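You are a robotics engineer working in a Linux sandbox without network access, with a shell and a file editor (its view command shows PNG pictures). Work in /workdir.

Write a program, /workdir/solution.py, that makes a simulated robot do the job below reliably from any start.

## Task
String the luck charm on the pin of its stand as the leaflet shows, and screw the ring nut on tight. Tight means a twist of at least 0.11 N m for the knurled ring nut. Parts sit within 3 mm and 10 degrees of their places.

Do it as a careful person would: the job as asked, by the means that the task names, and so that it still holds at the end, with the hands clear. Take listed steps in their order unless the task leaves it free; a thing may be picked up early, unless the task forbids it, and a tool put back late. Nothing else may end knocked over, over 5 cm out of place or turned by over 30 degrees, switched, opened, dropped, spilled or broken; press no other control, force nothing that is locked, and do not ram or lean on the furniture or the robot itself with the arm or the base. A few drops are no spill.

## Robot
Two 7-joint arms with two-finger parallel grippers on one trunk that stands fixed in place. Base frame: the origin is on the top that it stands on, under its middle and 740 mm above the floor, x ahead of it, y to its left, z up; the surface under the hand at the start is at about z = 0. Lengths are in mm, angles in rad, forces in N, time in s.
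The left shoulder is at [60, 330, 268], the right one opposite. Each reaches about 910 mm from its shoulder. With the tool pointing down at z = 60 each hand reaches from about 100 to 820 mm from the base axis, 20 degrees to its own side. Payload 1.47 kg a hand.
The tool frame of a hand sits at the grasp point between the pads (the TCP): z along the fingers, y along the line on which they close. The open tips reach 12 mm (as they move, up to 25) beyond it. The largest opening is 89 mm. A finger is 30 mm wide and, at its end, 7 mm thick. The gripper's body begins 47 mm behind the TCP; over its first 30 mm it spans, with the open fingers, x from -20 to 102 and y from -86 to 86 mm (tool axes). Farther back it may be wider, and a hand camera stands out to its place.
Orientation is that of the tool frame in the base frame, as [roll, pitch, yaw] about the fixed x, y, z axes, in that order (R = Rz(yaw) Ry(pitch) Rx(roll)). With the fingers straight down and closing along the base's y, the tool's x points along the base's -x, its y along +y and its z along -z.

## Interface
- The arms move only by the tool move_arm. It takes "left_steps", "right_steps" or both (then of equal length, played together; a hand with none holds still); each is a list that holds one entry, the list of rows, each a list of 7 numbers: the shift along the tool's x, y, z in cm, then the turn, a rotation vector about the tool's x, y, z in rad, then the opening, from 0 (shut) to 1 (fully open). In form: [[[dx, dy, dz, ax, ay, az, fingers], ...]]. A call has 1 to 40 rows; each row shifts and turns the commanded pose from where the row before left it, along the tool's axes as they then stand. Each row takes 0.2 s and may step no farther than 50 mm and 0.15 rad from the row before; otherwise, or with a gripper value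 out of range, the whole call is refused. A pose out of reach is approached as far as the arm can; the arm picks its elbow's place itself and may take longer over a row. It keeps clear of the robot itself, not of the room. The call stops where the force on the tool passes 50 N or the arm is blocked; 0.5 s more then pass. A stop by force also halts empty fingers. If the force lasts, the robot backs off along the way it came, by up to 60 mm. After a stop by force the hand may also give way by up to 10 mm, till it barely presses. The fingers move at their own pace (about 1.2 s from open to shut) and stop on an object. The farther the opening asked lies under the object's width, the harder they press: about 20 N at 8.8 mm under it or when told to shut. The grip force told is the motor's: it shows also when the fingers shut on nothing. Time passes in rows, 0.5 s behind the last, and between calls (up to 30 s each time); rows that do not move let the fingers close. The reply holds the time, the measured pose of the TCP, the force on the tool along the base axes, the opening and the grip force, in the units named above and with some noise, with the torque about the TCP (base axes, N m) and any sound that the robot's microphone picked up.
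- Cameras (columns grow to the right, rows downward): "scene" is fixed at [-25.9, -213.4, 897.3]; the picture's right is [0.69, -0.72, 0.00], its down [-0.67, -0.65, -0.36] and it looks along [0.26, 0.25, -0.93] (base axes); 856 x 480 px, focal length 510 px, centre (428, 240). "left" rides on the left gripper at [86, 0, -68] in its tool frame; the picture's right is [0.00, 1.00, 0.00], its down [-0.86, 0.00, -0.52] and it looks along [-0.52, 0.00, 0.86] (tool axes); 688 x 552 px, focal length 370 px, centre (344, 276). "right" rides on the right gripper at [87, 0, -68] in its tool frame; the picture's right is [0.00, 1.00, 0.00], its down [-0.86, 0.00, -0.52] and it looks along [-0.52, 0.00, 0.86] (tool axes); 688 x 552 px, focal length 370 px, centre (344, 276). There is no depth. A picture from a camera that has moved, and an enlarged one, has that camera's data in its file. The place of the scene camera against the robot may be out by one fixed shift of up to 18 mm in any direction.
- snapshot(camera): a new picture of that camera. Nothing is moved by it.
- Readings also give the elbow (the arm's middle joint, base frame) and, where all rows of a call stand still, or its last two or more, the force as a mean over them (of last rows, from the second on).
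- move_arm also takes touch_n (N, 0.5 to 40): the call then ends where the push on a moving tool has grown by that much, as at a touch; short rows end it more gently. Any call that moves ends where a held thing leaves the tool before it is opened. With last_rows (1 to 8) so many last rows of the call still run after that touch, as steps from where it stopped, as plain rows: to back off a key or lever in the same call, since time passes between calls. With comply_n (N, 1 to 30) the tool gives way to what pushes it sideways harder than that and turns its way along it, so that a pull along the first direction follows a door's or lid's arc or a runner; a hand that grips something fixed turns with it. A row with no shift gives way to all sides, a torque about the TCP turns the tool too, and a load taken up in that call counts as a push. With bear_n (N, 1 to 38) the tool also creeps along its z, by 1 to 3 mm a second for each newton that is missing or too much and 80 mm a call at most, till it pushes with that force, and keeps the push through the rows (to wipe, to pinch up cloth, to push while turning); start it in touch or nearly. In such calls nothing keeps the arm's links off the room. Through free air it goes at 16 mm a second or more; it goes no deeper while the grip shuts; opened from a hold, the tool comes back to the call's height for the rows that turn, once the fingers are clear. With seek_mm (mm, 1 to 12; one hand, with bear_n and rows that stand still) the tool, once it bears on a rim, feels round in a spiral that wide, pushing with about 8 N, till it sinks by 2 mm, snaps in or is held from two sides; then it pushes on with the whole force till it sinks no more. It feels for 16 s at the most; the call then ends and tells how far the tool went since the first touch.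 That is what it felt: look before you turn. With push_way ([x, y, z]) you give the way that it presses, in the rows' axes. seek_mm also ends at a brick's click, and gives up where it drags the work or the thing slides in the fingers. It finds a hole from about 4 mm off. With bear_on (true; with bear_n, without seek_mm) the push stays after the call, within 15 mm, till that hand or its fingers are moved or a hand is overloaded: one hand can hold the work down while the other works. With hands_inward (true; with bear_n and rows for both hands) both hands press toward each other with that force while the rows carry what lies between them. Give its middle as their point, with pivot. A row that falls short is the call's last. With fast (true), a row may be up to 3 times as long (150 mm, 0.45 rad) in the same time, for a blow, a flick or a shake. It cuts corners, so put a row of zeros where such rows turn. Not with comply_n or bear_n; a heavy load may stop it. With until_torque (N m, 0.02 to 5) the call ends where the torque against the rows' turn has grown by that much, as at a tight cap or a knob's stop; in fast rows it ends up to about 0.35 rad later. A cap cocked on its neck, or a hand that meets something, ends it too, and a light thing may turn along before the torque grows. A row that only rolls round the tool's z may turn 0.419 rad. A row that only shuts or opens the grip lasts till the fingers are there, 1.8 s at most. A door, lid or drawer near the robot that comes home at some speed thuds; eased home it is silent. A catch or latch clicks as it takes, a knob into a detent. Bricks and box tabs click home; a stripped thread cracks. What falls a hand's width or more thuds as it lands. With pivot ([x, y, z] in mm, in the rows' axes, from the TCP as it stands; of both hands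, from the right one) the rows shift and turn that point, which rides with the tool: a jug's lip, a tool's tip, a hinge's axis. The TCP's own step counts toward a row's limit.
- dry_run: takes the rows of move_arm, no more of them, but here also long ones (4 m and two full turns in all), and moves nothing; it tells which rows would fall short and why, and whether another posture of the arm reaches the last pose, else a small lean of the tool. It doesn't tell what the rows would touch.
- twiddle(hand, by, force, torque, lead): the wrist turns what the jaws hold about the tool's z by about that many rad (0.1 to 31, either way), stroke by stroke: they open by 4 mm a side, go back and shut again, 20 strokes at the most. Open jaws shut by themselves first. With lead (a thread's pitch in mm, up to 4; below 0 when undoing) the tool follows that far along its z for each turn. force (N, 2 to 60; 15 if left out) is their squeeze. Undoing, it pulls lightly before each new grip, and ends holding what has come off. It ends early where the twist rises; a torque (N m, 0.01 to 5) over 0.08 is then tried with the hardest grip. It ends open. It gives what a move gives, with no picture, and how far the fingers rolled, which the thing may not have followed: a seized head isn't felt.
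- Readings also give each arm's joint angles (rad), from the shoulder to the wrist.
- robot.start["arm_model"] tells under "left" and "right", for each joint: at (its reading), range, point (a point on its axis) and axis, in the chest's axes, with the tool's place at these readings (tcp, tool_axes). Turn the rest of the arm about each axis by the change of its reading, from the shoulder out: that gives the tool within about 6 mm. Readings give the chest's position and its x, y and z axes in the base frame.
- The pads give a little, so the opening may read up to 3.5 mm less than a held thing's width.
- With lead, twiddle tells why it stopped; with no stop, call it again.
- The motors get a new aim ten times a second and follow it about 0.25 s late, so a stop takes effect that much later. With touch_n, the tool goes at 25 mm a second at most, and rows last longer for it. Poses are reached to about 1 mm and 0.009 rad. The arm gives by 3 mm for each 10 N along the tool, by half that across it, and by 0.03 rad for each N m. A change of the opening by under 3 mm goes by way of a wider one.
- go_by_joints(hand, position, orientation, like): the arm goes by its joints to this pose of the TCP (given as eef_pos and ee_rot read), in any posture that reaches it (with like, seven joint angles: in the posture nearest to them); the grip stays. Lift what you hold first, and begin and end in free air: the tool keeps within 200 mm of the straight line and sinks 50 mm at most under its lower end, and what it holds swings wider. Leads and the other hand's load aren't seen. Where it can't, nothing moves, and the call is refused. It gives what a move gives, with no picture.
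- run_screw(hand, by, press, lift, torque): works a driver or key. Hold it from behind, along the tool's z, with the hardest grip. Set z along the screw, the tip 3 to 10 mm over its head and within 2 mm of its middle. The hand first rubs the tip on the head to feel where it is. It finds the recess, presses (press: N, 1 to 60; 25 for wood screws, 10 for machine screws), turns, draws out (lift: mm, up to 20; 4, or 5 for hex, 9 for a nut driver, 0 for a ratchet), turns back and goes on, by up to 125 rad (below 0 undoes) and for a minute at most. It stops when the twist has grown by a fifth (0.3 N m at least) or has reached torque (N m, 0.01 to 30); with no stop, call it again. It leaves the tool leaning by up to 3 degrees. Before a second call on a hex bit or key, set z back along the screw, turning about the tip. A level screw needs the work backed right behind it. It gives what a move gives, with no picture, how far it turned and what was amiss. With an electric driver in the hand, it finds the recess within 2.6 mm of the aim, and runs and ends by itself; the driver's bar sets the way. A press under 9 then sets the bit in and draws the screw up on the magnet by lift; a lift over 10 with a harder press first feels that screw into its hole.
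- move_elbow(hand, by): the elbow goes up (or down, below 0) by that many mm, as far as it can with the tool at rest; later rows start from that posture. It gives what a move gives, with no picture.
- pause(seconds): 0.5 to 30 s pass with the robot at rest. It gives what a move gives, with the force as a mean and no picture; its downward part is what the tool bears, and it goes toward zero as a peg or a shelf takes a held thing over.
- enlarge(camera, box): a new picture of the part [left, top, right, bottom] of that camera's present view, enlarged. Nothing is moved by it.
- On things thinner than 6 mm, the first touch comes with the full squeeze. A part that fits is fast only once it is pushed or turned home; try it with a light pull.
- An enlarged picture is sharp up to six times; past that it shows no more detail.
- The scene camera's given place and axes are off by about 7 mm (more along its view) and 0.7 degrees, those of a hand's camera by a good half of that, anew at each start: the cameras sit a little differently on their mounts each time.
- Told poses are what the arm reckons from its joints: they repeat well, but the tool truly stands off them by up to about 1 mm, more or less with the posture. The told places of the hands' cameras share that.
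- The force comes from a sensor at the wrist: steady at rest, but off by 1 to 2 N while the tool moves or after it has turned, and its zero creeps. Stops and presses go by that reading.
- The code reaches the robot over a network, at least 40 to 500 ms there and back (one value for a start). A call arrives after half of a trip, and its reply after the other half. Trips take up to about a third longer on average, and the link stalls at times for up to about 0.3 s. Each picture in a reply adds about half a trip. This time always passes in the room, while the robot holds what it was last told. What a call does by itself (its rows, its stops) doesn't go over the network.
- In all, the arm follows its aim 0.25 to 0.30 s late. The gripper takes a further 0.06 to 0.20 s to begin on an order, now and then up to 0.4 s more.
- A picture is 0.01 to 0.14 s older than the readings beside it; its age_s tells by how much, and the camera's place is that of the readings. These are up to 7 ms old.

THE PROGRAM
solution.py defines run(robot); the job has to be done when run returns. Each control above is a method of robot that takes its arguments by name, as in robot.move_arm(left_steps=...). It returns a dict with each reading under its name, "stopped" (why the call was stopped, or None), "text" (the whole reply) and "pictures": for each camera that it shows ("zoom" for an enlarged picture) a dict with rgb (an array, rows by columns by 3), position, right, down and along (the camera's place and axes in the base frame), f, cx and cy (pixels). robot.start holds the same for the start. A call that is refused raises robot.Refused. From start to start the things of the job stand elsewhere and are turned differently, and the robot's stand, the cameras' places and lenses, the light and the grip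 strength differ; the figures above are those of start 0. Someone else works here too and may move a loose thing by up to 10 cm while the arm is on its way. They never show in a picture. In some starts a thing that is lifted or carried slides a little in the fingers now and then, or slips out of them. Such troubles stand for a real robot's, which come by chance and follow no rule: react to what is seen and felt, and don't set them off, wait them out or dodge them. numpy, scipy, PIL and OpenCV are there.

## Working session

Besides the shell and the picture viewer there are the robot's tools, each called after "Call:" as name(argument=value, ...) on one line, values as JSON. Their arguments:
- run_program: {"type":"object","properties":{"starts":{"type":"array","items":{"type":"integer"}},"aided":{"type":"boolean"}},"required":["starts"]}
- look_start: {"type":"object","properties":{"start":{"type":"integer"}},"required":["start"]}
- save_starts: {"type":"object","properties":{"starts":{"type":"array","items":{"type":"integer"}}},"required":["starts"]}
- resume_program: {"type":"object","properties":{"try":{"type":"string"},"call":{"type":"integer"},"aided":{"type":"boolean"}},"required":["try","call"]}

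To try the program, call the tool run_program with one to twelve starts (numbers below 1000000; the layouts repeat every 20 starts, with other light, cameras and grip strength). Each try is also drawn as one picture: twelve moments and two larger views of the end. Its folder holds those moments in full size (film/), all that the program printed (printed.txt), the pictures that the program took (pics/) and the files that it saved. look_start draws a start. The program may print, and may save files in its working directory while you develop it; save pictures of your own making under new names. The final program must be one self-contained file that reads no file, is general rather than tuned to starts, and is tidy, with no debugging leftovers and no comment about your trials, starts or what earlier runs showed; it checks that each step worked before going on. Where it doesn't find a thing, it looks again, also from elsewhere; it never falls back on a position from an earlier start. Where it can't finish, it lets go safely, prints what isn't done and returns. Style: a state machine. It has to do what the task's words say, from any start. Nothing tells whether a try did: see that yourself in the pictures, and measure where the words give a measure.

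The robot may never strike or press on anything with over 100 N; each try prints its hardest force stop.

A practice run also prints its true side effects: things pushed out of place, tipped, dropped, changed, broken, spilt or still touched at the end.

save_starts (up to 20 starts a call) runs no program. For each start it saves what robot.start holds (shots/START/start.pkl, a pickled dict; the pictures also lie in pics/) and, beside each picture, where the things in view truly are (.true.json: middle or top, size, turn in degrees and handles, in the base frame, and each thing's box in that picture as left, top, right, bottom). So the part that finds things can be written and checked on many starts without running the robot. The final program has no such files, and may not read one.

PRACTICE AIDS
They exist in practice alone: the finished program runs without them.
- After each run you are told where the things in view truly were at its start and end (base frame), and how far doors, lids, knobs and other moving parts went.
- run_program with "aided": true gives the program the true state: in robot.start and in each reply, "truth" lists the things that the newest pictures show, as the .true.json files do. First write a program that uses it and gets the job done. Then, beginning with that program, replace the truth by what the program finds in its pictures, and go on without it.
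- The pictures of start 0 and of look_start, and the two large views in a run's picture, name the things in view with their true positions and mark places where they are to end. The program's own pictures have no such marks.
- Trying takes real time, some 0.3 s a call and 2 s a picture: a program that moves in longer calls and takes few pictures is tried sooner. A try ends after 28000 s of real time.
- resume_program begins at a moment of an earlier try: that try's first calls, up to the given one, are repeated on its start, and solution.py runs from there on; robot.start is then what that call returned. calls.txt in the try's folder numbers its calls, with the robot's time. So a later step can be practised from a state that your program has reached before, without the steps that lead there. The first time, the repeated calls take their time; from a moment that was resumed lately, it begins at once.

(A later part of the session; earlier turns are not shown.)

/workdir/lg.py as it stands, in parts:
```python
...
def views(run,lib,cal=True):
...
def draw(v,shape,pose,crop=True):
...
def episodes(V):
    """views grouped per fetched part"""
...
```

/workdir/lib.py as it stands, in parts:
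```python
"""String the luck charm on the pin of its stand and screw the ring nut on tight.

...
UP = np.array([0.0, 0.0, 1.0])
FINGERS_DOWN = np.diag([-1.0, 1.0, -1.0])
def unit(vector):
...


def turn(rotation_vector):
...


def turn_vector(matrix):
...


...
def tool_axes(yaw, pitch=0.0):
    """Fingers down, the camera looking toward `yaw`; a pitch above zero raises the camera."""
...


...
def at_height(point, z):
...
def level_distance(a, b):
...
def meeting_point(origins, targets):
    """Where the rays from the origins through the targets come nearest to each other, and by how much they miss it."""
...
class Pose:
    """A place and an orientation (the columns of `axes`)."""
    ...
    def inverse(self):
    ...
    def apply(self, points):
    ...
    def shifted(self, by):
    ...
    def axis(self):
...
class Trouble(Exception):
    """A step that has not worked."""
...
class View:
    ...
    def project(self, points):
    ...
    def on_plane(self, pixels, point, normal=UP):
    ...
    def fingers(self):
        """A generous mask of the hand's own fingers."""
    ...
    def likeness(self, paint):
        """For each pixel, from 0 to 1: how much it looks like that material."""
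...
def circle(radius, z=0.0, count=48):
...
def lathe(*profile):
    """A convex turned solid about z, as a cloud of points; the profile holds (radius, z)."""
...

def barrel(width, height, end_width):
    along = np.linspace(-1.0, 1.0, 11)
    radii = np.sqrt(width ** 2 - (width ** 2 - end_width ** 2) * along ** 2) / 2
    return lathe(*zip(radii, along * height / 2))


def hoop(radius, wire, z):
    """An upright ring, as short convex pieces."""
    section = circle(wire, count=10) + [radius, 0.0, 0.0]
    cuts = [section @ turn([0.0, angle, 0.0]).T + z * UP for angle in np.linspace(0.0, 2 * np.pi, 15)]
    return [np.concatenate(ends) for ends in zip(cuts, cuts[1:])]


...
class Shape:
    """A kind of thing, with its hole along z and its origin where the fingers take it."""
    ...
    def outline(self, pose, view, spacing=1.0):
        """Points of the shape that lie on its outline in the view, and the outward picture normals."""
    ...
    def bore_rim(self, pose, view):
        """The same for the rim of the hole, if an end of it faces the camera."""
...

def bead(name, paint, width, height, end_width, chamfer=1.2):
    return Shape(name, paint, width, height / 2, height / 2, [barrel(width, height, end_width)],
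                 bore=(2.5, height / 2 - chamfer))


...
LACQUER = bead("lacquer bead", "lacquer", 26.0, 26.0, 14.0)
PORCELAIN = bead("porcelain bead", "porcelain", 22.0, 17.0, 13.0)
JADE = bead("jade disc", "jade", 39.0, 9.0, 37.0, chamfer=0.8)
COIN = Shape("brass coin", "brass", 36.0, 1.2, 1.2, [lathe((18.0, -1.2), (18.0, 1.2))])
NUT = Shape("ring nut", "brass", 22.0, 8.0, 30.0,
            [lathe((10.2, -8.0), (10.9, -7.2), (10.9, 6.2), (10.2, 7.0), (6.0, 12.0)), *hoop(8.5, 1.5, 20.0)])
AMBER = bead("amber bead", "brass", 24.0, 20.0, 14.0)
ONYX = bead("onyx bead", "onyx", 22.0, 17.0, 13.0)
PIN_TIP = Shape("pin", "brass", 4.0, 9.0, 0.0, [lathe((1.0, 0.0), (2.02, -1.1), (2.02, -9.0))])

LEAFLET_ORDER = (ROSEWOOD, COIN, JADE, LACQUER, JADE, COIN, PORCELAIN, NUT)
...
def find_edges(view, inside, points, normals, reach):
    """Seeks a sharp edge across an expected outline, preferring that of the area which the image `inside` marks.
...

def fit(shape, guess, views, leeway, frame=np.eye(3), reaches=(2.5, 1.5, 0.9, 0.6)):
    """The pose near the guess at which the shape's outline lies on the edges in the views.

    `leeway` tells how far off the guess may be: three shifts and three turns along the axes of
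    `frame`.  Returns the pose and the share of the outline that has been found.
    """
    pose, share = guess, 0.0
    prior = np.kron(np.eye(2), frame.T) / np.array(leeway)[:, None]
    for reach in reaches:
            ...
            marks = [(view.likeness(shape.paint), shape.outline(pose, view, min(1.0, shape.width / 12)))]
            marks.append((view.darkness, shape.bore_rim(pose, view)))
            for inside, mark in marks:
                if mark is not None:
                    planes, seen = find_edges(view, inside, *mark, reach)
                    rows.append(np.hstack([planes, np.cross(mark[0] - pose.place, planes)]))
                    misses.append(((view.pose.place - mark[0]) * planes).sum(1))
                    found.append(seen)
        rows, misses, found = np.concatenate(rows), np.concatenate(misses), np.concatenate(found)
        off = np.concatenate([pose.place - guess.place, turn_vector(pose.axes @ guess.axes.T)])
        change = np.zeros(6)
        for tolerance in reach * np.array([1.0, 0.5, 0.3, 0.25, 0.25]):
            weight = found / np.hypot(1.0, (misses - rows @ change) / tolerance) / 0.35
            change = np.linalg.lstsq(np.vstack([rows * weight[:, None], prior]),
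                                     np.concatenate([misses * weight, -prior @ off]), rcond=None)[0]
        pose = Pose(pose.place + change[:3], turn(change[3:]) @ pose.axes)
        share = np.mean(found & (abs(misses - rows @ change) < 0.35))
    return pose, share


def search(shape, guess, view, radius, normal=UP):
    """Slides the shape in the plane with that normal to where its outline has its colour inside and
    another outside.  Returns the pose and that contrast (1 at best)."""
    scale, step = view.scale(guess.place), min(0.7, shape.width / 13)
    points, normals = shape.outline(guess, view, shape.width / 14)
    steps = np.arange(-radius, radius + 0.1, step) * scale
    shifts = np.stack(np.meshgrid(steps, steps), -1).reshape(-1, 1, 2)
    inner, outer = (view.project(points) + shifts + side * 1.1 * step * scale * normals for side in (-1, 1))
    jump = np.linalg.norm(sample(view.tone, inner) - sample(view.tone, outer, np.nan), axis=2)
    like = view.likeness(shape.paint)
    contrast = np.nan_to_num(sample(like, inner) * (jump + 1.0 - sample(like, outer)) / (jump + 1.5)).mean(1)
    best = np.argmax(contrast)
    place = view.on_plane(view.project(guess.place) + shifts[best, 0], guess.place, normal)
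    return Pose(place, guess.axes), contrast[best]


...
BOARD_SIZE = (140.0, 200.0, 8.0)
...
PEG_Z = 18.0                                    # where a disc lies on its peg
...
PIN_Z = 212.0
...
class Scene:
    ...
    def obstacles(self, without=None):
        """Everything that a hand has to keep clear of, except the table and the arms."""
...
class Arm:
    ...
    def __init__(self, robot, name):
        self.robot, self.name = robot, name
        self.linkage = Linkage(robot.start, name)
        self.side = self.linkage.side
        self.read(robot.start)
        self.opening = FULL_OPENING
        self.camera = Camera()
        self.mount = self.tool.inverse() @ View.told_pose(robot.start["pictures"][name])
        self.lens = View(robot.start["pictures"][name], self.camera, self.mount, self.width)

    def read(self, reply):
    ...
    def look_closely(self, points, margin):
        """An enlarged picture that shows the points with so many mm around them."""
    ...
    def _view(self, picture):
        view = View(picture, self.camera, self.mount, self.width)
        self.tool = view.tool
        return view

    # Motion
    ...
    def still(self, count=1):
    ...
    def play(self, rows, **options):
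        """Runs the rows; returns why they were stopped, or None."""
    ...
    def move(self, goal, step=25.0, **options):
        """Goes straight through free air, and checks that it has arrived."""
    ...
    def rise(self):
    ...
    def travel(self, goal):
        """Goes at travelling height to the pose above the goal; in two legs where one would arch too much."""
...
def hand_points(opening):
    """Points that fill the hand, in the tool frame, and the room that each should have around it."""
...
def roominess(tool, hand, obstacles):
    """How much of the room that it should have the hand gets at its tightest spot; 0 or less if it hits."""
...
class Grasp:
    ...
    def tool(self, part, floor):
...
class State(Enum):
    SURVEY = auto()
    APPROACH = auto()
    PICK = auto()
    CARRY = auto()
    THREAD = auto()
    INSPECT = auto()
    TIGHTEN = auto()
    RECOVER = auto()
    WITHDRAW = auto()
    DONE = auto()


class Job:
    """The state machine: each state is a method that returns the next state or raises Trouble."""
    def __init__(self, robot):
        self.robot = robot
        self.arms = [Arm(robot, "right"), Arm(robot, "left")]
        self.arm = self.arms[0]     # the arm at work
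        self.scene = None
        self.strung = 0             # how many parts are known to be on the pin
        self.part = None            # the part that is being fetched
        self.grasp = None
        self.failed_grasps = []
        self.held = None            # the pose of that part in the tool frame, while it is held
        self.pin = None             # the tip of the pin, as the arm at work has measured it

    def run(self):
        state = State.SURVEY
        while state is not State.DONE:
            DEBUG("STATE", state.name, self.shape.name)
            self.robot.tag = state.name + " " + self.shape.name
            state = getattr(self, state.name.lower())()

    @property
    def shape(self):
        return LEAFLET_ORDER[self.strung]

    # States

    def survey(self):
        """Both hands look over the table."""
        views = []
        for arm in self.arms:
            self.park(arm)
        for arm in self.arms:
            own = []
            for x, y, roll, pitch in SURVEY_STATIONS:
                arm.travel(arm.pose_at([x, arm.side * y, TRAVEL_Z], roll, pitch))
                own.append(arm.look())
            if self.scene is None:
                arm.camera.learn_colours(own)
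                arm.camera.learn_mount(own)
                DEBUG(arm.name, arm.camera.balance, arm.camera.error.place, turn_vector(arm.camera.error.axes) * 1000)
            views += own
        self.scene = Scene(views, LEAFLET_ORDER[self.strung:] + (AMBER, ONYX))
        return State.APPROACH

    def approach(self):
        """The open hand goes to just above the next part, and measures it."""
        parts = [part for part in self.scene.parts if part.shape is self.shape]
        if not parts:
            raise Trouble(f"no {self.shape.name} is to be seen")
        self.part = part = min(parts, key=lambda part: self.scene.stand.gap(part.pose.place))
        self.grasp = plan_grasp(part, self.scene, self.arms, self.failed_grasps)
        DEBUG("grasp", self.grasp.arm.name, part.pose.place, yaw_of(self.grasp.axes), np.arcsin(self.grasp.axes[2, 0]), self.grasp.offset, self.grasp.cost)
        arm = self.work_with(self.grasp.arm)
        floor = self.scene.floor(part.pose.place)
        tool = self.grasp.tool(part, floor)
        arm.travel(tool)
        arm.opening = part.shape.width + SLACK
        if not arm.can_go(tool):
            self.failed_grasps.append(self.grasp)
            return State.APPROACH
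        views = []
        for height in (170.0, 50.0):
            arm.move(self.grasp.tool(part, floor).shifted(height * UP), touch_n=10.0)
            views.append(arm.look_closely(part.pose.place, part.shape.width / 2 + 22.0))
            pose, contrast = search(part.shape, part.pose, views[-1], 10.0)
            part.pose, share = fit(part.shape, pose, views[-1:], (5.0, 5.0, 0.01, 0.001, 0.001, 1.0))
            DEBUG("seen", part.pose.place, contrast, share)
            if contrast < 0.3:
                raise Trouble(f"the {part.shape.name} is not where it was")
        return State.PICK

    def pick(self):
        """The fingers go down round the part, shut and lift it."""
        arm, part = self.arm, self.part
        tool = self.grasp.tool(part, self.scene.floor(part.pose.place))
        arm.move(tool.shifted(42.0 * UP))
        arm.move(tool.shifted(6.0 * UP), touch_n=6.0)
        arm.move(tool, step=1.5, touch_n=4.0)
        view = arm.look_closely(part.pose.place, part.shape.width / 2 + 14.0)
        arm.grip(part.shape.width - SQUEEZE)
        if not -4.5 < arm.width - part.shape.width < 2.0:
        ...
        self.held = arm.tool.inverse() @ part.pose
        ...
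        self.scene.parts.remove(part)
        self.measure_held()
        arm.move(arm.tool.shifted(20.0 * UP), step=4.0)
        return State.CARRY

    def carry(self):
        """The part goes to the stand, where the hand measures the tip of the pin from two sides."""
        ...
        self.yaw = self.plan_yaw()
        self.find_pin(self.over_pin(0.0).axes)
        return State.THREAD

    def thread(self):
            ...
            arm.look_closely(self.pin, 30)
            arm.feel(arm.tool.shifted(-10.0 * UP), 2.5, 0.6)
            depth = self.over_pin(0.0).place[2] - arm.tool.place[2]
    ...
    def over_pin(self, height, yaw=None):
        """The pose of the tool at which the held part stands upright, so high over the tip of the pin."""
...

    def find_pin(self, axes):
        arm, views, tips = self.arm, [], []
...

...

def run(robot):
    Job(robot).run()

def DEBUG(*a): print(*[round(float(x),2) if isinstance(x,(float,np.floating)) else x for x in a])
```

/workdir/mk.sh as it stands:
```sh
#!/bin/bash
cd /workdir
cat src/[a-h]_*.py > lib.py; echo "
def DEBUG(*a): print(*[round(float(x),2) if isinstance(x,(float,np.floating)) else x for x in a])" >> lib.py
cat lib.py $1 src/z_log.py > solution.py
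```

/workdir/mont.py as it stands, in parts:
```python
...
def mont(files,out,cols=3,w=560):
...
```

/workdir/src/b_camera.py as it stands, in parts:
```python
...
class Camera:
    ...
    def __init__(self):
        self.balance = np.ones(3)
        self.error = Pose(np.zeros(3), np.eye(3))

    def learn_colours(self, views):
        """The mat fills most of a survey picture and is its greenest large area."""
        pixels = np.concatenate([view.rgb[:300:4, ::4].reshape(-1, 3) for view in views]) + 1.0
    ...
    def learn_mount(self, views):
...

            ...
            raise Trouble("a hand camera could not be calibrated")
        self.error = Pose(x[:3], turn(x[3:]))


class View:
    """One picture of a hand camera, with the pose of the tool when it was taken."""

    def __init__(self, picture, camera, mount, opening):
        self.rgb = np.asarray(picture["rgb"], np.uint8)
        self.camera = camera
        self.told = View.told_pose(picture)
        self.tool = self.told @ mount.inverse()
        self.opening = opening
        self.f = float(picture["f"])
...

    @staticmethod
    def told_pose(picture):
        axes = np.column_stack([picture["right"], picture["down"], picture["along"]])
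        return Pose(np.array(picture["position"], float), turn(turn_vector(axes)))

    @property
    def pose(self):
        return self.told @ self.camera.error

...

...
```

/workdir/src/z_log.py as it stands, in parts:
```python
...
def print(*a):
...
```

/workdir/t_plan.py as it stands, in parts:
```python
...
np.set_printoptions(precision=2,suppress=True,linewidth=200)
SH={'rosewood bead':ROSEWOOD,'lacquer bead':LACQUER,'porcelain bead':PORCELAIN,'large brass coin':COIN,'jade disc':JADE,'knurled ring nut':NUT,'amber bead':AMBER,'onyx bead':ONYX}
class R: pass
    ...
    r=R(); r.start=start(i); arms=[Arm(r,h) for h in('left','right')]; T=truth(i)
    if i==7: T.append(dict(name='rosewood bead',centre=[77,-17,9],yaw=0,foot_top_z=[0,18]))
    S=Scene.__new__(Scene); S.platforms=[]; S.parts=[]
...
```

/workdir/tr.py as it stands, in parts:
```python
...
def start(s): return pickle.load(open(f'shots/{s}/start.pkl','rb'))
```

```bash
cd /workdir && python3 - <<'EOF'
s=open('src/b_camera.py').read()
s=s.replace('''        self.error = Pose(np.zeros(3), np.eye(3))

    def learn_colours''','''        self.error = Pose(np.zeros(3), np.eye(3))
        self.offset = np.zeros(3)       # between its told places and those of the tool

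    def learn_colours''')
s=s.replace('''        self.error = Pose(x[:3], turn(x[3:]))

''','''        self.error = Pose(x[:3], turn(x[3:]))
        self.offset = np.linalg.lstsq(np.vstack([np.hstack([view.tool.axes, np.eye(3)]) for view in views]),
                                      np.concatenate([view.tool.place - view.told.place for view in views]),
                                      rcond=None)[0][3:]

''')
s=s.replace("def __init__(self, picture, camera, mount, opening):","def __init__(self, picture, camera, tool, opening):")
s=s.replace('''        self.told = View.told_pose(picture)
        self.tool = self.told @ mount.inverse()
''','''        axes = np.column_stack([picture["right"], picture["down"], picture["along"]])
        self.told = Pose(np.array(picture["position"], float), turn(turn_vector(axes)))
        self.tool = tool
''')
a=s.index('    @staticmethod\n    def told_pose'); b=s.index('    @property\n    def pose')
s=s[:a]+s[b:]
s=s.replace("return self.told @ self.camera.error","return self.told.shifted(self.camera.offset) @ self.camera.error")
open('src/b_camera.py','w').write(s)
s=open('src/e_arm.py').read()
s=s.replace('''        self.mount = self.tool.inverse() @ View.told_pose(robot.start["pictures"][name])
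        self.lens = View(robot.start["pictures"][name], self.camera, self.mount, self.width)
''','''        self.lens = self._view(robot.start["pictures"][name])
''')
s=s.replace('''        view = View(picture, self.camera, self.mount, self.width)
        self.tool = view.tool
        return view
''','''        return View(picture, self.camera, self.tool, self.width)
''')
open('src/e_arm.py','w').write(s)
s=open('src/c_shape.py').read()
a=s.index('def barrel'); b=s.index('def hoop')
s=s[:a]+'''def barrel(width, height, end_width, squareness):
    """A bead whose side is half a superellipse."""
    angles = np.linspace(-np.pi / 2, np.pi / 2, 15)
    out, up = (np.sign(wave) * abs(wave) ** (2 / squareness) for wave in (np.cos(angles), np.sin(angles)))
    return lathe(*zip((end_width + (width - end_width) * out) / 2, up * height / 2))


'''+s[b:]
a=s.index('def bead('); b=s.index('COIN = ')
s=s[:a]+'''def bead(name, paint, width, height, end_width=12.0, squareness=2.0, bore=(2.5, 1.2)):
    return Shape(name, paint, width, height / 2, height / 2, [barrel(width, height, end_width, squareness)],
                 bore=(bore[0], height / 2 - bore[1]))


ROSEWOOD = bead("rosewood bead", "rosewood", 24.0, 18.0)
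LACQUER = bead("lacquer bead", "lacquer", 26.0, 26.0)
PORCELAIN = bead("porcelain bead", "porcelain", 22.0, 17.0)
JADE = Shape("jade disc", "jade", 39.0, 4.5, 4.5, [lathe((18.5, -4.5), (19.5, 0), (18.5, 4.5))], bore=(3.0, 4.5))
'''+s[b:]
s=s.replace('24.0, 20.0, 14.0)','24.0, 20.0)').replace('22.0, 17.0, 13.0)','22.0, 17.0)')
open('src/c_shape.py','w').write(s)
EOF
./mk.sh; cat > t_prof.py <<'EOF'
from lg import *
import lib
from lib import *
from mont import mont
SH={s.name:s for s in LEAFLET_ORDER}
ims=[]
D={}
for r in ('008_start2','008_start12'):
    L,A,V=views(r,lib)
    for e in episodes(V):
        if 'THREAD' in e: D.setdefault(e['name'],[]).append(e)
for n in ('rosewood bead','lacquer bead','porcelain bead','jade disc'):
    sh=SH[n]; e=D[n][-1 if n[0]=='r' else 0]
    for v in (e['PICK'][0],e['THREAD'][0]):
        rel=Pose(np.array([0,0,17.5]),FINGERS_DOWN)
        g,c=search(sh,v.tool@rel,v,6,unit(v.pose.place-(v.tool@rel).place)); p,s=fit(sh,g,[v],(3,3,3,.03,.1,.3),v.tool.axes,reaches=(1.5,1,.6,.4))
        h=v.tool.inverse()@p; print(n,h.place,h.axis,round(c,2),round(s,2)); ims.append((255*(draw(v,sh,p)/255)**0.6).astype(np.uint8))
mont(ims,'v/m.png',4,480)
EOF
python3 t_prof.py
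```

```text
rosewood bead [ 2.52  1.18 14.57] [-0.03 -0.   -1.  ] 0.71 0.86
rosewood bead [ 3.18  0.62 14.87] [-0.04  0.   -1.  ] 0.72 0.72
lacquer bead [ 0.42  0.81 16.43] [-0.04 -0.   -1.  ] 0.78 0.83
lacquer bead [ 0.2  -0.84 16.33] [-0.05 -0.01 -1.  ] 0.83 0.69
porcelain bead [ 1.53  0.54 17.22] [-0.03 -0.   -1.  ] 0.79 0.82
porcelain bead [ 2.31 -0.75 16.35] [-0.03 -0.01 -1.  ] 0.67 0.72
jade disc [ 0.57 -0.99 13.25] [-0.05 -0.01 -1.  ] 0.83 0.89
jade disc [ 0.2  -0.89 13.78] [-0.03 -0.01 -1.  ] 0.8 0.94
```

View /workdir/v/m.png

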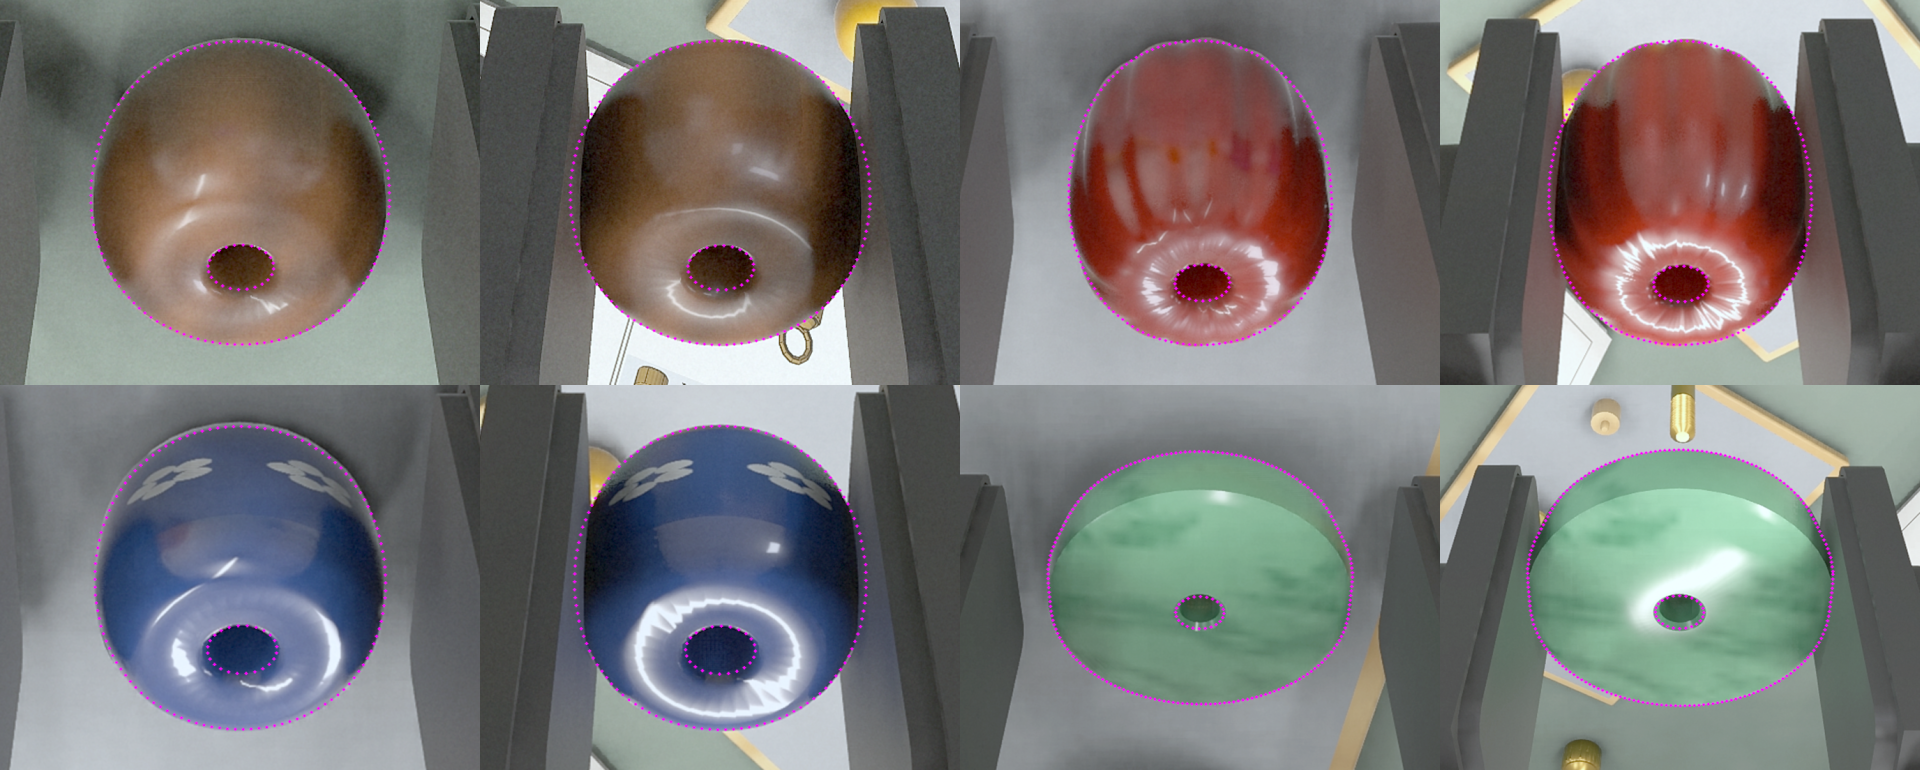

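```bash
cd /workdir && cat > t_opt.py <<'EOF'
from lg import *
import lib
from lib import *
from mont import mont
SH={s.name:s for s in LEAFLET_ORDER}
D={}
def near(v,name):
    key={'brass coin':'large brass coin','ring nut':'knurled ring nut'}.get(name,name)
    t=min((t for t in v.truth if t['name']==key),key=lambda t:level_distance(t['centre'],v.tool.place))
    return Pose(at_height(t['centre'],t['foot_top_z'][0]+SH[name].foot),turn(np.radians(t['yaw'])*UP))
for r in ('008_start2','008_start12'):
    L,A,V=views(r,lib)
    for e in episodes(V):
        if 'PICK' in e: D.setdefault(e['name'],[]).extend((v,near(v,e['name'])) for v in (e['APPROACH'][1],e['PICK'][0]))
L,A,V=views('006*',lib)
D['ring nut']=[(v,near(v,'ring nut')) for v in V if v.tag=='knurled ring nut' and v.kind=='enlarge']
D['ring nut']=[D['ring nut'][i] for i in (1,2,4,5)]
def nut(p): return Shape('n','brass',22,8,30,[lathe((p[0],-8),(11,-7),(11,p[1]),(p[2],p[1]+1),(p[3],12)),*hoop(p[4],p[5],p[6])])
M={'rosewood bead':(lambda p:bead('r','rosewood',24,18,p[0],2,p[1:]),[13,2.5,.9]),'lacquer bead':(lambda p:bead('r','lacquer',25.6,26,p[0],2,p[1:]),[13,2.5,.9]),'porcelain bead':(lambda p:bead('r','porcelain',22,17,p[0],2,p[1:]),[13,2.5,.9]),
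 'jade disc':(lambda p:Shape('j','jade',39,4.5,4.5,[lathe((19.5,-p[0]),(19.5,p[0]))],bore=p[1:]),[4.5,3,4.5]),'brass coin':(lambda p:Shape('j','brass',36,1.2,1.2,[lathe((18,-p[0]),(18,p[0]))]),[1.2]),
 'ring nut':(nut,[10.4,5.5,10,5,8.4,1.8,20])}
ims=[]
for n,(mk,p) in M.items():
    p=np.array(p,float); P=[search(mk(p),g,v,6)[0] for v,g in D[n]]
    for it,reach in enumerate((1.5,1,.8,.6,.5,.4)):
        sh=mk(p); out=[fit(sh,g,[v],(9,9,9,.002,.002,.3),reaches=(reach,reach)) for (v,_),g in zip(D[n],P)]; P=[o[0] for o in out]
        # edge planes stay, shape and places move
        E=[]
        for (v,_),g in zip(D[n],P):
            for kind,inside,mark in ((0,v.likeness(sh.paint),sh.outline(g,v,.7)),(1,v.darkness,sh.bore_rim(g,v))):
                if mark is None: continue
                pl,ok=find_edges(v,inside,*mark,reach); pts=mark[0][ok]; pl=pl[ok]
                pl=pl*np.sign(((v.project(pts+pl*.1)-v.project(pts))*mark[1][ok]).sum(1))[:,None]
                loc=g.inverse().apply(pts); which=np.argmin([abs((s@(pl@g.axes).T).max(0)-(loc*(pl@g.axes)).sum(1))+(np.linalg.norm(loc-s.mean(0),axis=1)>np.linalg.norm(s-s.mean(0),axis=1).max()+.1) for s in sh.solids],0)
                E.append((P.index(g) if 0 else [id(x) for x in P].index(id(g)),v,g,kind,pl,which))
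        def res(x):
            s=mk(x[:len(p)]); R=[]
            for i,v,g,kind,pl,which in E:
                d=x[len(p)+3*i:][:3]; nl=pl@g.axes
                sup=(circle(*s.bore)@nl.T).max(0) if kind else np.array([(so@nl.T).max(0) for so in s.solids])[which,np.arange(len(pl))]
                R.append(sup+pl@(g.place+d-v.pose.place))
            return np.concatenate(R+[.05*(x[:len(p)]-p)])
        f=least_squares(res,np.r_[p,np.zeros(3*len(P))],loss='cauchy',f_scale=reach/4); P=[g.shifted(f.x[len(p)+3*i:][:3]) for i,g in enumerate(P)]; p=f.x[:len(p)]
    print(n,p,'med',np.median(abs(f.fun)).round(3),[(g.place-t.place).round(1).tolist() for g,(_,t) in zip(P,D[n])],[round(o[1],2) for o in out])
    for i in ((1,) if n!='ring nut' else (1,2,3)): ims.append((255*(draw(D[n][i][0],mk(p),P[i])/255)**0.7).astype(np.uint8))
mont(ims,'v/m.png',4,480)
EOF
python3 t_opt.py
```

```text
rosewood bead [14.6   2.54  0.51] med 0.034 [[0.2, 0.3, -2.7], [0.7, -0.6, -1.2], [-0.8, 0.2, -0.4], [-0.9, -0.1, 0.3]] [np.float64(0.82), np.float64(0.82), np.float64(0.8), np.float64(0.86)]
lacquer bead [14.47  2.42  0.52] med 0.072 [[0.1, -0.7, -0.8], [0.4, -0.4, -1.2]] [np.float64(0.75), np.float64(0.9)]
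porcelain bead [13.11  2.83  0.43] med 0.059 [[-0.3, 1.9, -3.3], [0.3, 0.0, -0.5]] [np.float64(0.61), np.float64(0.84)]
jade disc [3.55 2.58 3.93] med 0.019 [[-0.3, -3.1, -0.9], [-0.6, -3.0, 0.3], [-0.7, -2.8, -0.8], [-0.8, -3.1, 0.2], [1.3, -1.3, -3.9], [1.2, -0.9, -2.4]] [np.float64(0.82), np.float64(0.92), np.float64(0.85), np.float64(0.94), np.float64(0.88), np.float64(0.94)]
brass coin [1.02] med 0.013 [[-1.3, -0.5, 1.9], [-1.2, -0.8, 1.9], [-0.6, -1.2, 1.8], [-0.8, -1.4, 1.8], [1.7, 0.6, -0.7], [1.8, 0.9, -0.7]] [np.float64(0.69), np.float64(0.92), np.float64(0.69), np.float64(0.93), np.float64(0.69), np.float64(0.93)]
ring nut [ 9.94  4.77  9.81  2.5   9.2   1.68 19.06] med 0.064 [[2.9, -1.0, -6.5], [3.7, -1.1, -5.5], [3.6, -0.9, -5.7], [2.3, 1.2, -4.7]] [np.float64(0.71), np.float64(0.75), np.float64(0.86), np.float64(0.82)]
```

View /workdir/v/m.png

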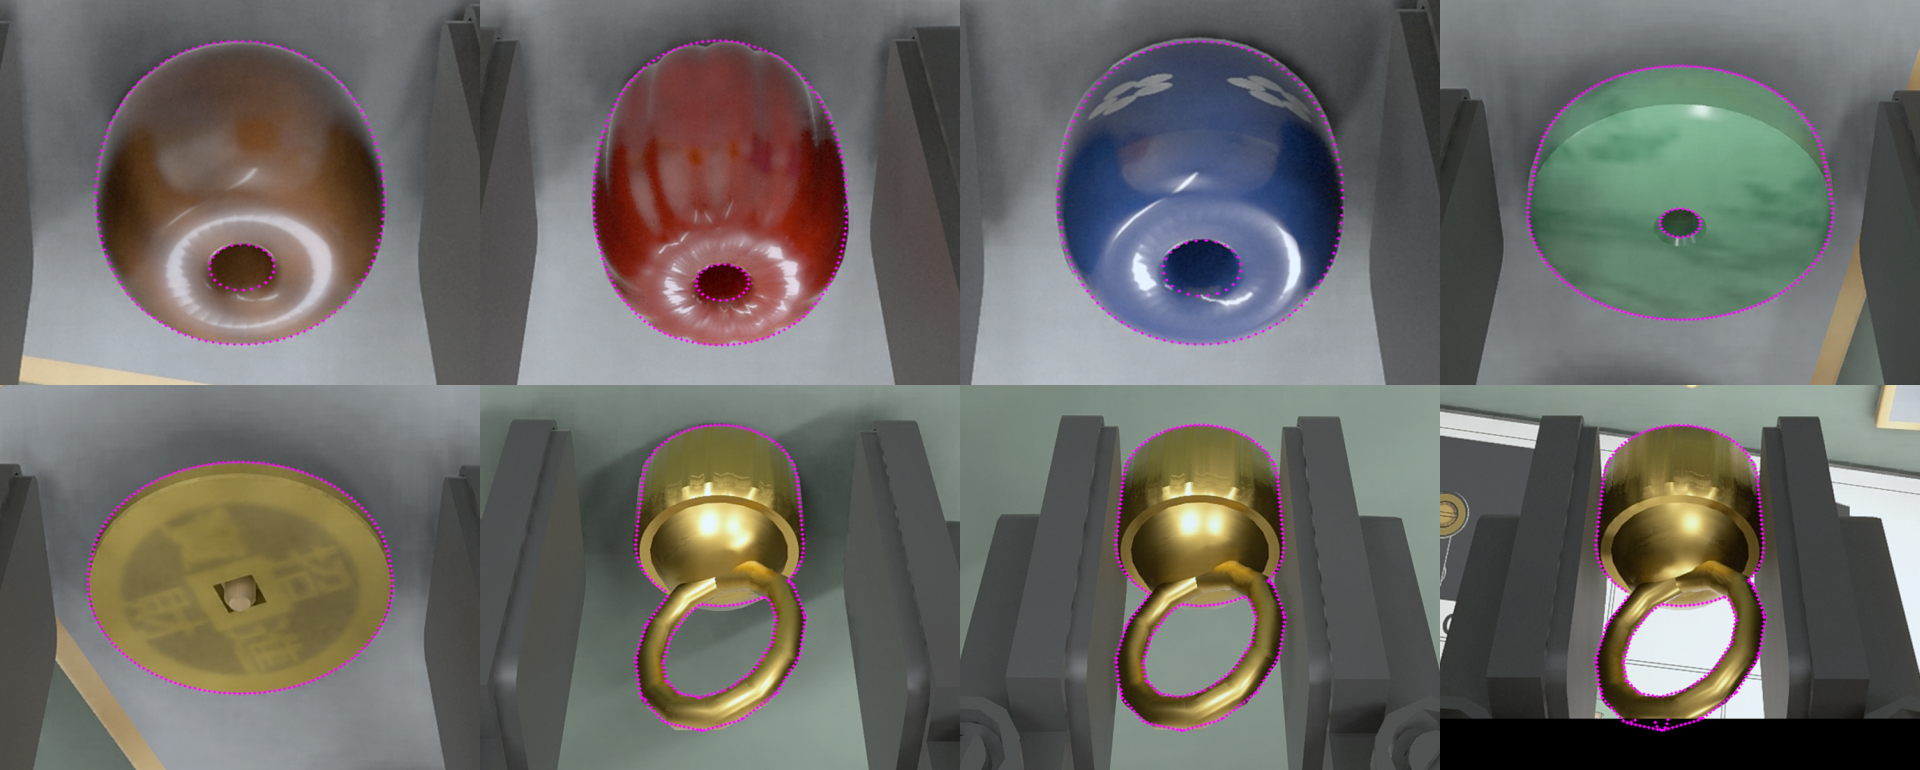

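```bash
cd /workdir && python3 - <<'EOF'
s=open('src/c_shape.py').read()
a=s.index('def barrel'); b=s.index('def hoop')
s=s[:a]+s[b:]
a=s.index('def bead('); b=s.index('PIN_TIP = ')
s=s[:a]+'''def bead(name, paint, width, height, end_width):
    """A bead whose side is half an ellipse."""
    angles = np.linspace(-np.pi / 2, np.pi / 2, 15)
    side = zip((end_width + (width - end_width) * np.cos(angles)) / 2, height * np.sin(angles) / 2)
    return Shape(name, paint, width, height / 2, height / 2, [lathe(*side)], bore=(2.55, height / 2 - 0.5))


ROSEWOOD = bead("rosewood bead", "rosewood", 24.0, 18.0, 14.6)
LACQUER = bead("lacquer bead", "lacquer", 25.6, 26.0, 14.5)
PORCELAIN = bead("porcelain bead", "porcelain", 22.0, 17.0, 13.3)
JADE = Shape("jade disc", "jade", 38.5, 4.5, 4.5, [lathe((19.15, -3.5), (19.15, 3.5))])
COIN = Shape("brass coin", "brass", 36.0, 1.1, 1.1, [lathe((18.0, -1.05), (18.0, 1.05))])
NUT = Shape("ring nut", "brass", 21.0, 8.0, 28.0,
            [lathe((9.3, -8.0), (10.3, -7.05), (10.3, 3.95), (9.2, 4.9), (2.3, 10.7)), *hoop(8.6, 1.57, 17.3)])
AMBER = bead("amber bead", "brass", 24.0, 20.0, 14.0)
ONYX = bead("onyx bead", "onyx", 22.0, 17.0, 13.3)
'''+s[b:]
s+='''
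def resting_attitudes(shape, tilt):
    """Orientations in which the shape may rest with its hole that far from upright."""
    spins = np.linspace(0.0, np.pi, 6 if shape is NUT else 1, endpoint=False)
    headings = np.linspace(0.0, 2 * np.pi, 1 + round(15 * np.sin(tilt)), endpoint=False)
    return [turn(heading * UP) @ turn([0.0, tilt, 0.0]) @ turn(spin * UP) for heading, spin in product(headings, spins)]


def best_fit(shape, guesses, view, radius, leeway, frame=np.eye(3)):
    """Seeks the shape about each of the guesses, and fits the likeliest.  Returns the best pose and
    how sure it is, from 0 to 1."""
    found = sorted((search(shape, guess, view, radius) for guess in guesses), key=lambda hit: -hit[1])
    fits = [fit(shape, pose, view, leeway, frame) for pose, _ in found[:3]]
    return max(((pose, np.sqrt(share * search(shape, pose, view, 0.0)[1])) for pose, share in fits), key=lambda hit: hit[1])

'''
# single-view fit, search across the ray
a=s.index('def fit('); b=s.index('        rows, misses, found = np.concatenate')
s=s[:a]+'''def fit(shape, guess, view, leeway, frame=np.eye(3)):
    """The pose near the guess at which the shape's outline lies on the edges in the view.

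    `leeway` tells how far off the guess may be: three shifts and three turns along the axes of
    `frame`.  Returns the pose and the share of the outline that has been found.
    """
    pose, share = guess, 0.0
    prior = np.kron(np.eye(2), frame.T) / np.array(leeway)[:, None]
    for reach in np.minimum([2.0, 1.4, 0.9, 0.6, 0.4], shape.width / 10):
        rows, misses, found = [], [], []
        for inside, mark in ((view.likeness(shape.paint), shape.outline(pose, view, min(0.8, shape.width / 12))),
                             (view.darkness, shape.bore_rim(pose, view))):
            if mark is not None:
                planes, seen = find_edges(view, inside, *mark, reach)
                rows.append(np.hstack([planes, np.cross(mark[0] - pose.place, planes)]))
                misses.append(((view.pose.place - mark[0]) * planes).sum(1))
                found.append(seen)
'''+s[b:]
s=s.replace("< 0.35))","< 0.2))")
s=s.replace('''def search(shape, guess, view, radius, normal=UP):
    """Slides the shape in the plane with that normal to where its outline has its colour inside and
    another outside.  Returns the pose and that contrast (1 at best)."""''','''def search(shape, guess, view, radius):
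    """Slides the shape across the view to where its outline has its colour inside and another outside.
    Returns the pose and that contrast (1 at best)."""''').replace("guess.place, normal)","guess.place, view.pose.axis)")
open('src/c_shape.py','w').write(s)

s=open('src/g_job.py').read()
a=s.index('        views = []\n        for height in (170'); b=s.index('        return State.PICK')
s=s[:a]+'''        for height in (170.0, 50.0):
            arm.move(self.grasp.tool(part, floor).shifted(height * UP), touch_n=10.0)
            self.measure_loose()
'''+s[b:]
a=s.index('    def find_pin('); b=s.index('def run(robot)')
s=s[:a]+'''    def pin_stations(self, yaw=None):
        """Poses on either side of the pin from which the camera sees its tip clear of what is strung."""
        over = self.over_pin(22.0, yaw)
        across = (50.0 + 60.0 * max(0.0, over.axes[2, 0])) * over.axes[:, 1]
        return [over.shifted(at_height(share * across, lift)) for share, lift in ((1, 0), (-1, 0), (-0.7, 8), (0.7, 8))]

    def find_pin(self):
        """Takes pictures of the tip until two of them, one from each side, agree on its place."""
        arm, sightings = self.arm, []
        for station in self.pin_stations():
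            arm.move(station)
            view = arm.look_closely(self.pin - 4.0 * UP, 16.0)
            tip, sure = best_fit(PIN_TIP, [Pose(self.pin, np.eye(3))], view, 9.0, (2.0, 2.0, 0.1, 0.003, 0.003, 0.003), view.pose.axes)
            DEBUG("pin", tip.place, sure)
            if sure < 0.6:
                continue
            for origin, target in sightings:
                if np.linalg.norm(origin - view.pose.place) > 50.0:
                    pin, miss = meeting_point([origin, view.pose.place], [target, tip.place])
                    DEBUG("PIN", pin, miss)
                    if miss < 0.4 and abs(pin[2] - PIN_Z) < 5.0:
                        return pin
            sightings.append((view.pose.place, tip.place))
        raise Trouble("the pin is not where it was")

    def measure_loose(self):
        """Finds how the part lies, from above it."""
        part, shape = self.part, self.shape
        view = self.arm.look_closely(part.pose.place + shape.top / 2 * UP, shape.width / 2 + 22.0)
        floor, best = self.scene.floor(part.pose.place), (None, 0.0)
        for tilt in (0.0, 0.45, np.pi / 2):
            guesses = [Pose(part.pose.place, axes) for axes in resting_attitudes(shape, tilt)]
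            give = 0.15 if tilt else 0.001
            pose, sure = best_fit(shape, guesses, view, 10.0, (3.0, 3.0, 3.0, give, give, 0.3))
            DEBUG("seen", tilt, pose.place, pose.axis, sure)
            if sure > best[1] + 0.05:
                best = (pose, sure)
            if sure > 0.75:
                break
        pose, sure = best
        if sure < 0.45:
            raise Trouble(f"the {shape.name} is not where it was")
        below = pose.place[2] - pose.apply(shape.solids[0])[:, 2].min()
        if shape in (COIN, JADE) and floor == BOARD_SIZE[2] and pose.place[2] - below > (floor + PEG_Z) / 2:
            floor = PEG_Z
        part.pose = Pose(view.on_plane(view.project(pose.place), (floor + max(below, shape.foot)) * UP), pose.axes)

    def measure_held(self):
        """Finds how the part sits in the fingers."""
        arm, shape = self.arm, self.shape
        if arm.width < shape.width - 6.0:
            raise Trouble(f"the {shape.name} has slipped out of the fingers")
        guess = arm.tool @ self.held
        view = arm.look_closely(guess.apply([[0, 0, -shape.foot], [0, 0, shape.top]]), shape.width / 2 + 6.0)
        pose, sure = best_fit(shape, [guess], view, 6.0, (3.0, 3.0, 3.0, 0.05, 0.1, 0.3), arm.tool.axes)
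        self.held = arm.tool.inverse() @ pose
        DEBUG("held", self.held.place, self.held.axis, sure)


'''+s[b:]
s=s.replace('''        self.find_pin(self.over_pin(0.0).axes)
''','''        arm.travel(self.pin_stations()[0])
        self.pin = self.find_pin()
''')
s=s.replace('''        self.measure_held()
        arm.move(arm.tool.shifted(20.0 * UP), step=4.0)
''','''        arm.move(arm.tool.shifted(20.0 * UP), step=4.0)
        arm.rise()
        self.measure_held()
''')
s=s.replace('''            state = getattr(self, state.name.lower())()
''','''            try:
                state = getattr(self, state.name.lower())()
            except Trouble as trouble:
                DEBUG("TROUBLE", trouble)
                self.troubles += 1
                if self.troubles > 3:
                    raise
                state = State.SURVEY
''').replace("        self.scene = None\n","        self.scene = None\n        self.troubles = 0\n")
s=s.replace('''ONYX))
        return State.APPROACH''','''ONYX))
        return State.APPROACH if self.held is None or self.arm.width < self.shape.width - 6 else State.CARRY''')
open('src/g_job.py','w').write(s)
EOF
cat > src/x_cap.py <<'EOF'

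_thread, _pick = Job.thread, Job.pick
def pick(self):
    arm = self.arm; home = arm.tool; self.robot.tag = 'SIDE ' + self.shape.name
    P = [home.shifted(s * 45 * home.axes[:, 1]) for s in (1, -1)]
    if all(roominess(p, hand_points(arm.width), self.scene.obstacles()) > 0.5 for p in P):
        for p in P: arm.move(p); arm.look_closely(self.part.pose.place + self.shape.top / 2 * UP, 30)
        arm.move(home)
    self.robot.tag = 'PICK ' + self.shape.name
    return _pick(self)
def thread(self):
    arm = self.arm
    arm.move(self.over_pin(22.0)); self.robot.tag = 'CAP ' + self.shape.name
    if self.shape is not NUT:
        for off in (0, 0.8, -0.8, 1.6, -1.6):
            self.measure_held()
            aside = tool_axes(self.yaw) @ [off, 0, 0.0]
            for height in (8.0, 5.0, 2.5): arm.move(self.over_pin(height).shifted(aside), step=6.0)
            f0 = arm.force; opt = dict(comply_n=1.0) if self.strung >= 4 else {}
            st = arm.play(arm.rows(arm.tool.shifted(-8.5 * UP), 0.6) + arm.still(3), touch_n=6.0, **opt)
            d = (arm.tool.place - self.over_pin(0).place) @ tool_axes(self.yaw)
            DEBUG('CAP', off, 'stop' if st else 'in', d, (arm.force - f0) @ tool_axes(self.yaw))
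            if st:
                arm.play(arm.rows(arm.tool.shifted(-1.2 * UP), 0.6) + arm.still(3))
                DEBUG('CAP press', (arm.tool.place - self.over_pin(0).place) @ tool_axes(self.yaw), (arm.force - f0) @ tool_axes(self.yaw))
            arm.move(arm.tool.shifted(14 * UP), step=4)
    self.robot.tag = 'THREAD ' + self.shape.name
    return _thread(self)
Job.thread, Job.pick = thread, pick
PROBES = ((0, 0), (0.9, 0), (-0.9, 0), (1.8, 0), (-1.8, 0), (0, 1), (0, -1), (2.7, 0), (-2.7, 0))
EOF
sed -i 's/-10.0 \* UP), 2.5, 0.6/-10.0 * UP), 5.0, 0.6/' src/g_job.py
./mk.sh src/x_cap.py; cat > t_loose.py <<'EOF'
from lg import *
import lib,time
from lib import *
SH={s.name:s for s in LEAFLET_ORDER}
L,A,V=views('008_start2',lib)
for e in episodes(V):
    sh=SH[e['name']]
    for v in e['APPROACH']:
        g=at_height(v.tool.place,{'brass coin':19,'jade disc':22.5,'ring nut':8}.get(sh.name,8+sh.foot)); o=[]; t=time.time()
        for tilt in (0,.45,np.pi/2):
            give=.15 if tilt else .001
            p,s=best_fit(sh,[Pose(g,a) for a in resting_attitudes(sh,tilt)],v,10,(3,3,3,give,give,.3)); o+=[s,p.axis[2]]
        print(sh.name,np.array(o),round(time.time()-t,1))
    for v in e.get('CARRY',[]): print('   pin',best_fit(PIN_TIP,[Pose(np.array([282,37,212.]),np.eye(3))],v,9,(2,2,.1,.003,.003,.003),v.pose.axes)[1].round(2),end='')
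    print()
EOF
python3 t_loose.py
```

```text
rosewood bead [ 0.57  1.    0.58  1.    0.54 -0.35] 0.2
rosewood bead [ 0.67  1.    0.68  1.    0.64 -0.31] 0.2
   pin 0.9   pin 0.92
brass coin [0.84 1.   0.83 0.78 0.23 0.02] 0.1
brass coin [0.78 1.   0.77 1.   0.29 0.11] 0.1
   pin 0.93   pin 0.93
jade disc [0.8  1.   0.82 0.92 0.29 0.1 ] 0.1
jade disc [0.81 1.   0.79 1.   0.69 0.24] 0.1
   pin 0.89   pin 0.9
lacquer bead [ 0.51  1.    0.48  1.    0.29 -0.08] 0.2
lacquer bead [ 0.62  1.    0.63  1.    0.48 -0.37] 0.2
   pin 0.91   pin 0.92
jade disc [0.81 1.   0.8  0.91 0.28 0.11] 0.1
jade disc [0.82 1.   0.66 0.99 0.65 0.22] 0.1
   pin 0.89   pin 0.92
brass coin [0.88 1.   0.87 0.77 0.23 0.04] 0.1
brass coin [0.8  1.   0.78 1.   0.37 0.03] 0.1
   pin 0.9   pin 0.95
porcelain bead [ 0.67  1.    0.72  0.95  0.52 -0.08] 0.1
porcelain bead [0.63 1.   0.65 1.   0.61 0.04] 0.1
   pin 0.57   pin 0.85
ring nut [ 0.62  1.    0.61  0.9   0.3  -0.06] 1.1
ring nut [0.   1.   0.   0.9  0.   0.01] 1.1
```

```bash
cd /workdir && sed -i 's/if sure > best\[1\] + 0.05:/if sure > best[1] + 0.1:/; s/if sure < 0.45:/if sure < 0.38:/' src/g_job.py && ./mk.sh src/x_cap.py && python3 -m pyflakes solution.py 2>/dev/null; python3 -c "import ast;ast.parse(open('solution.py').read())"
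```

```text
(no output)
```

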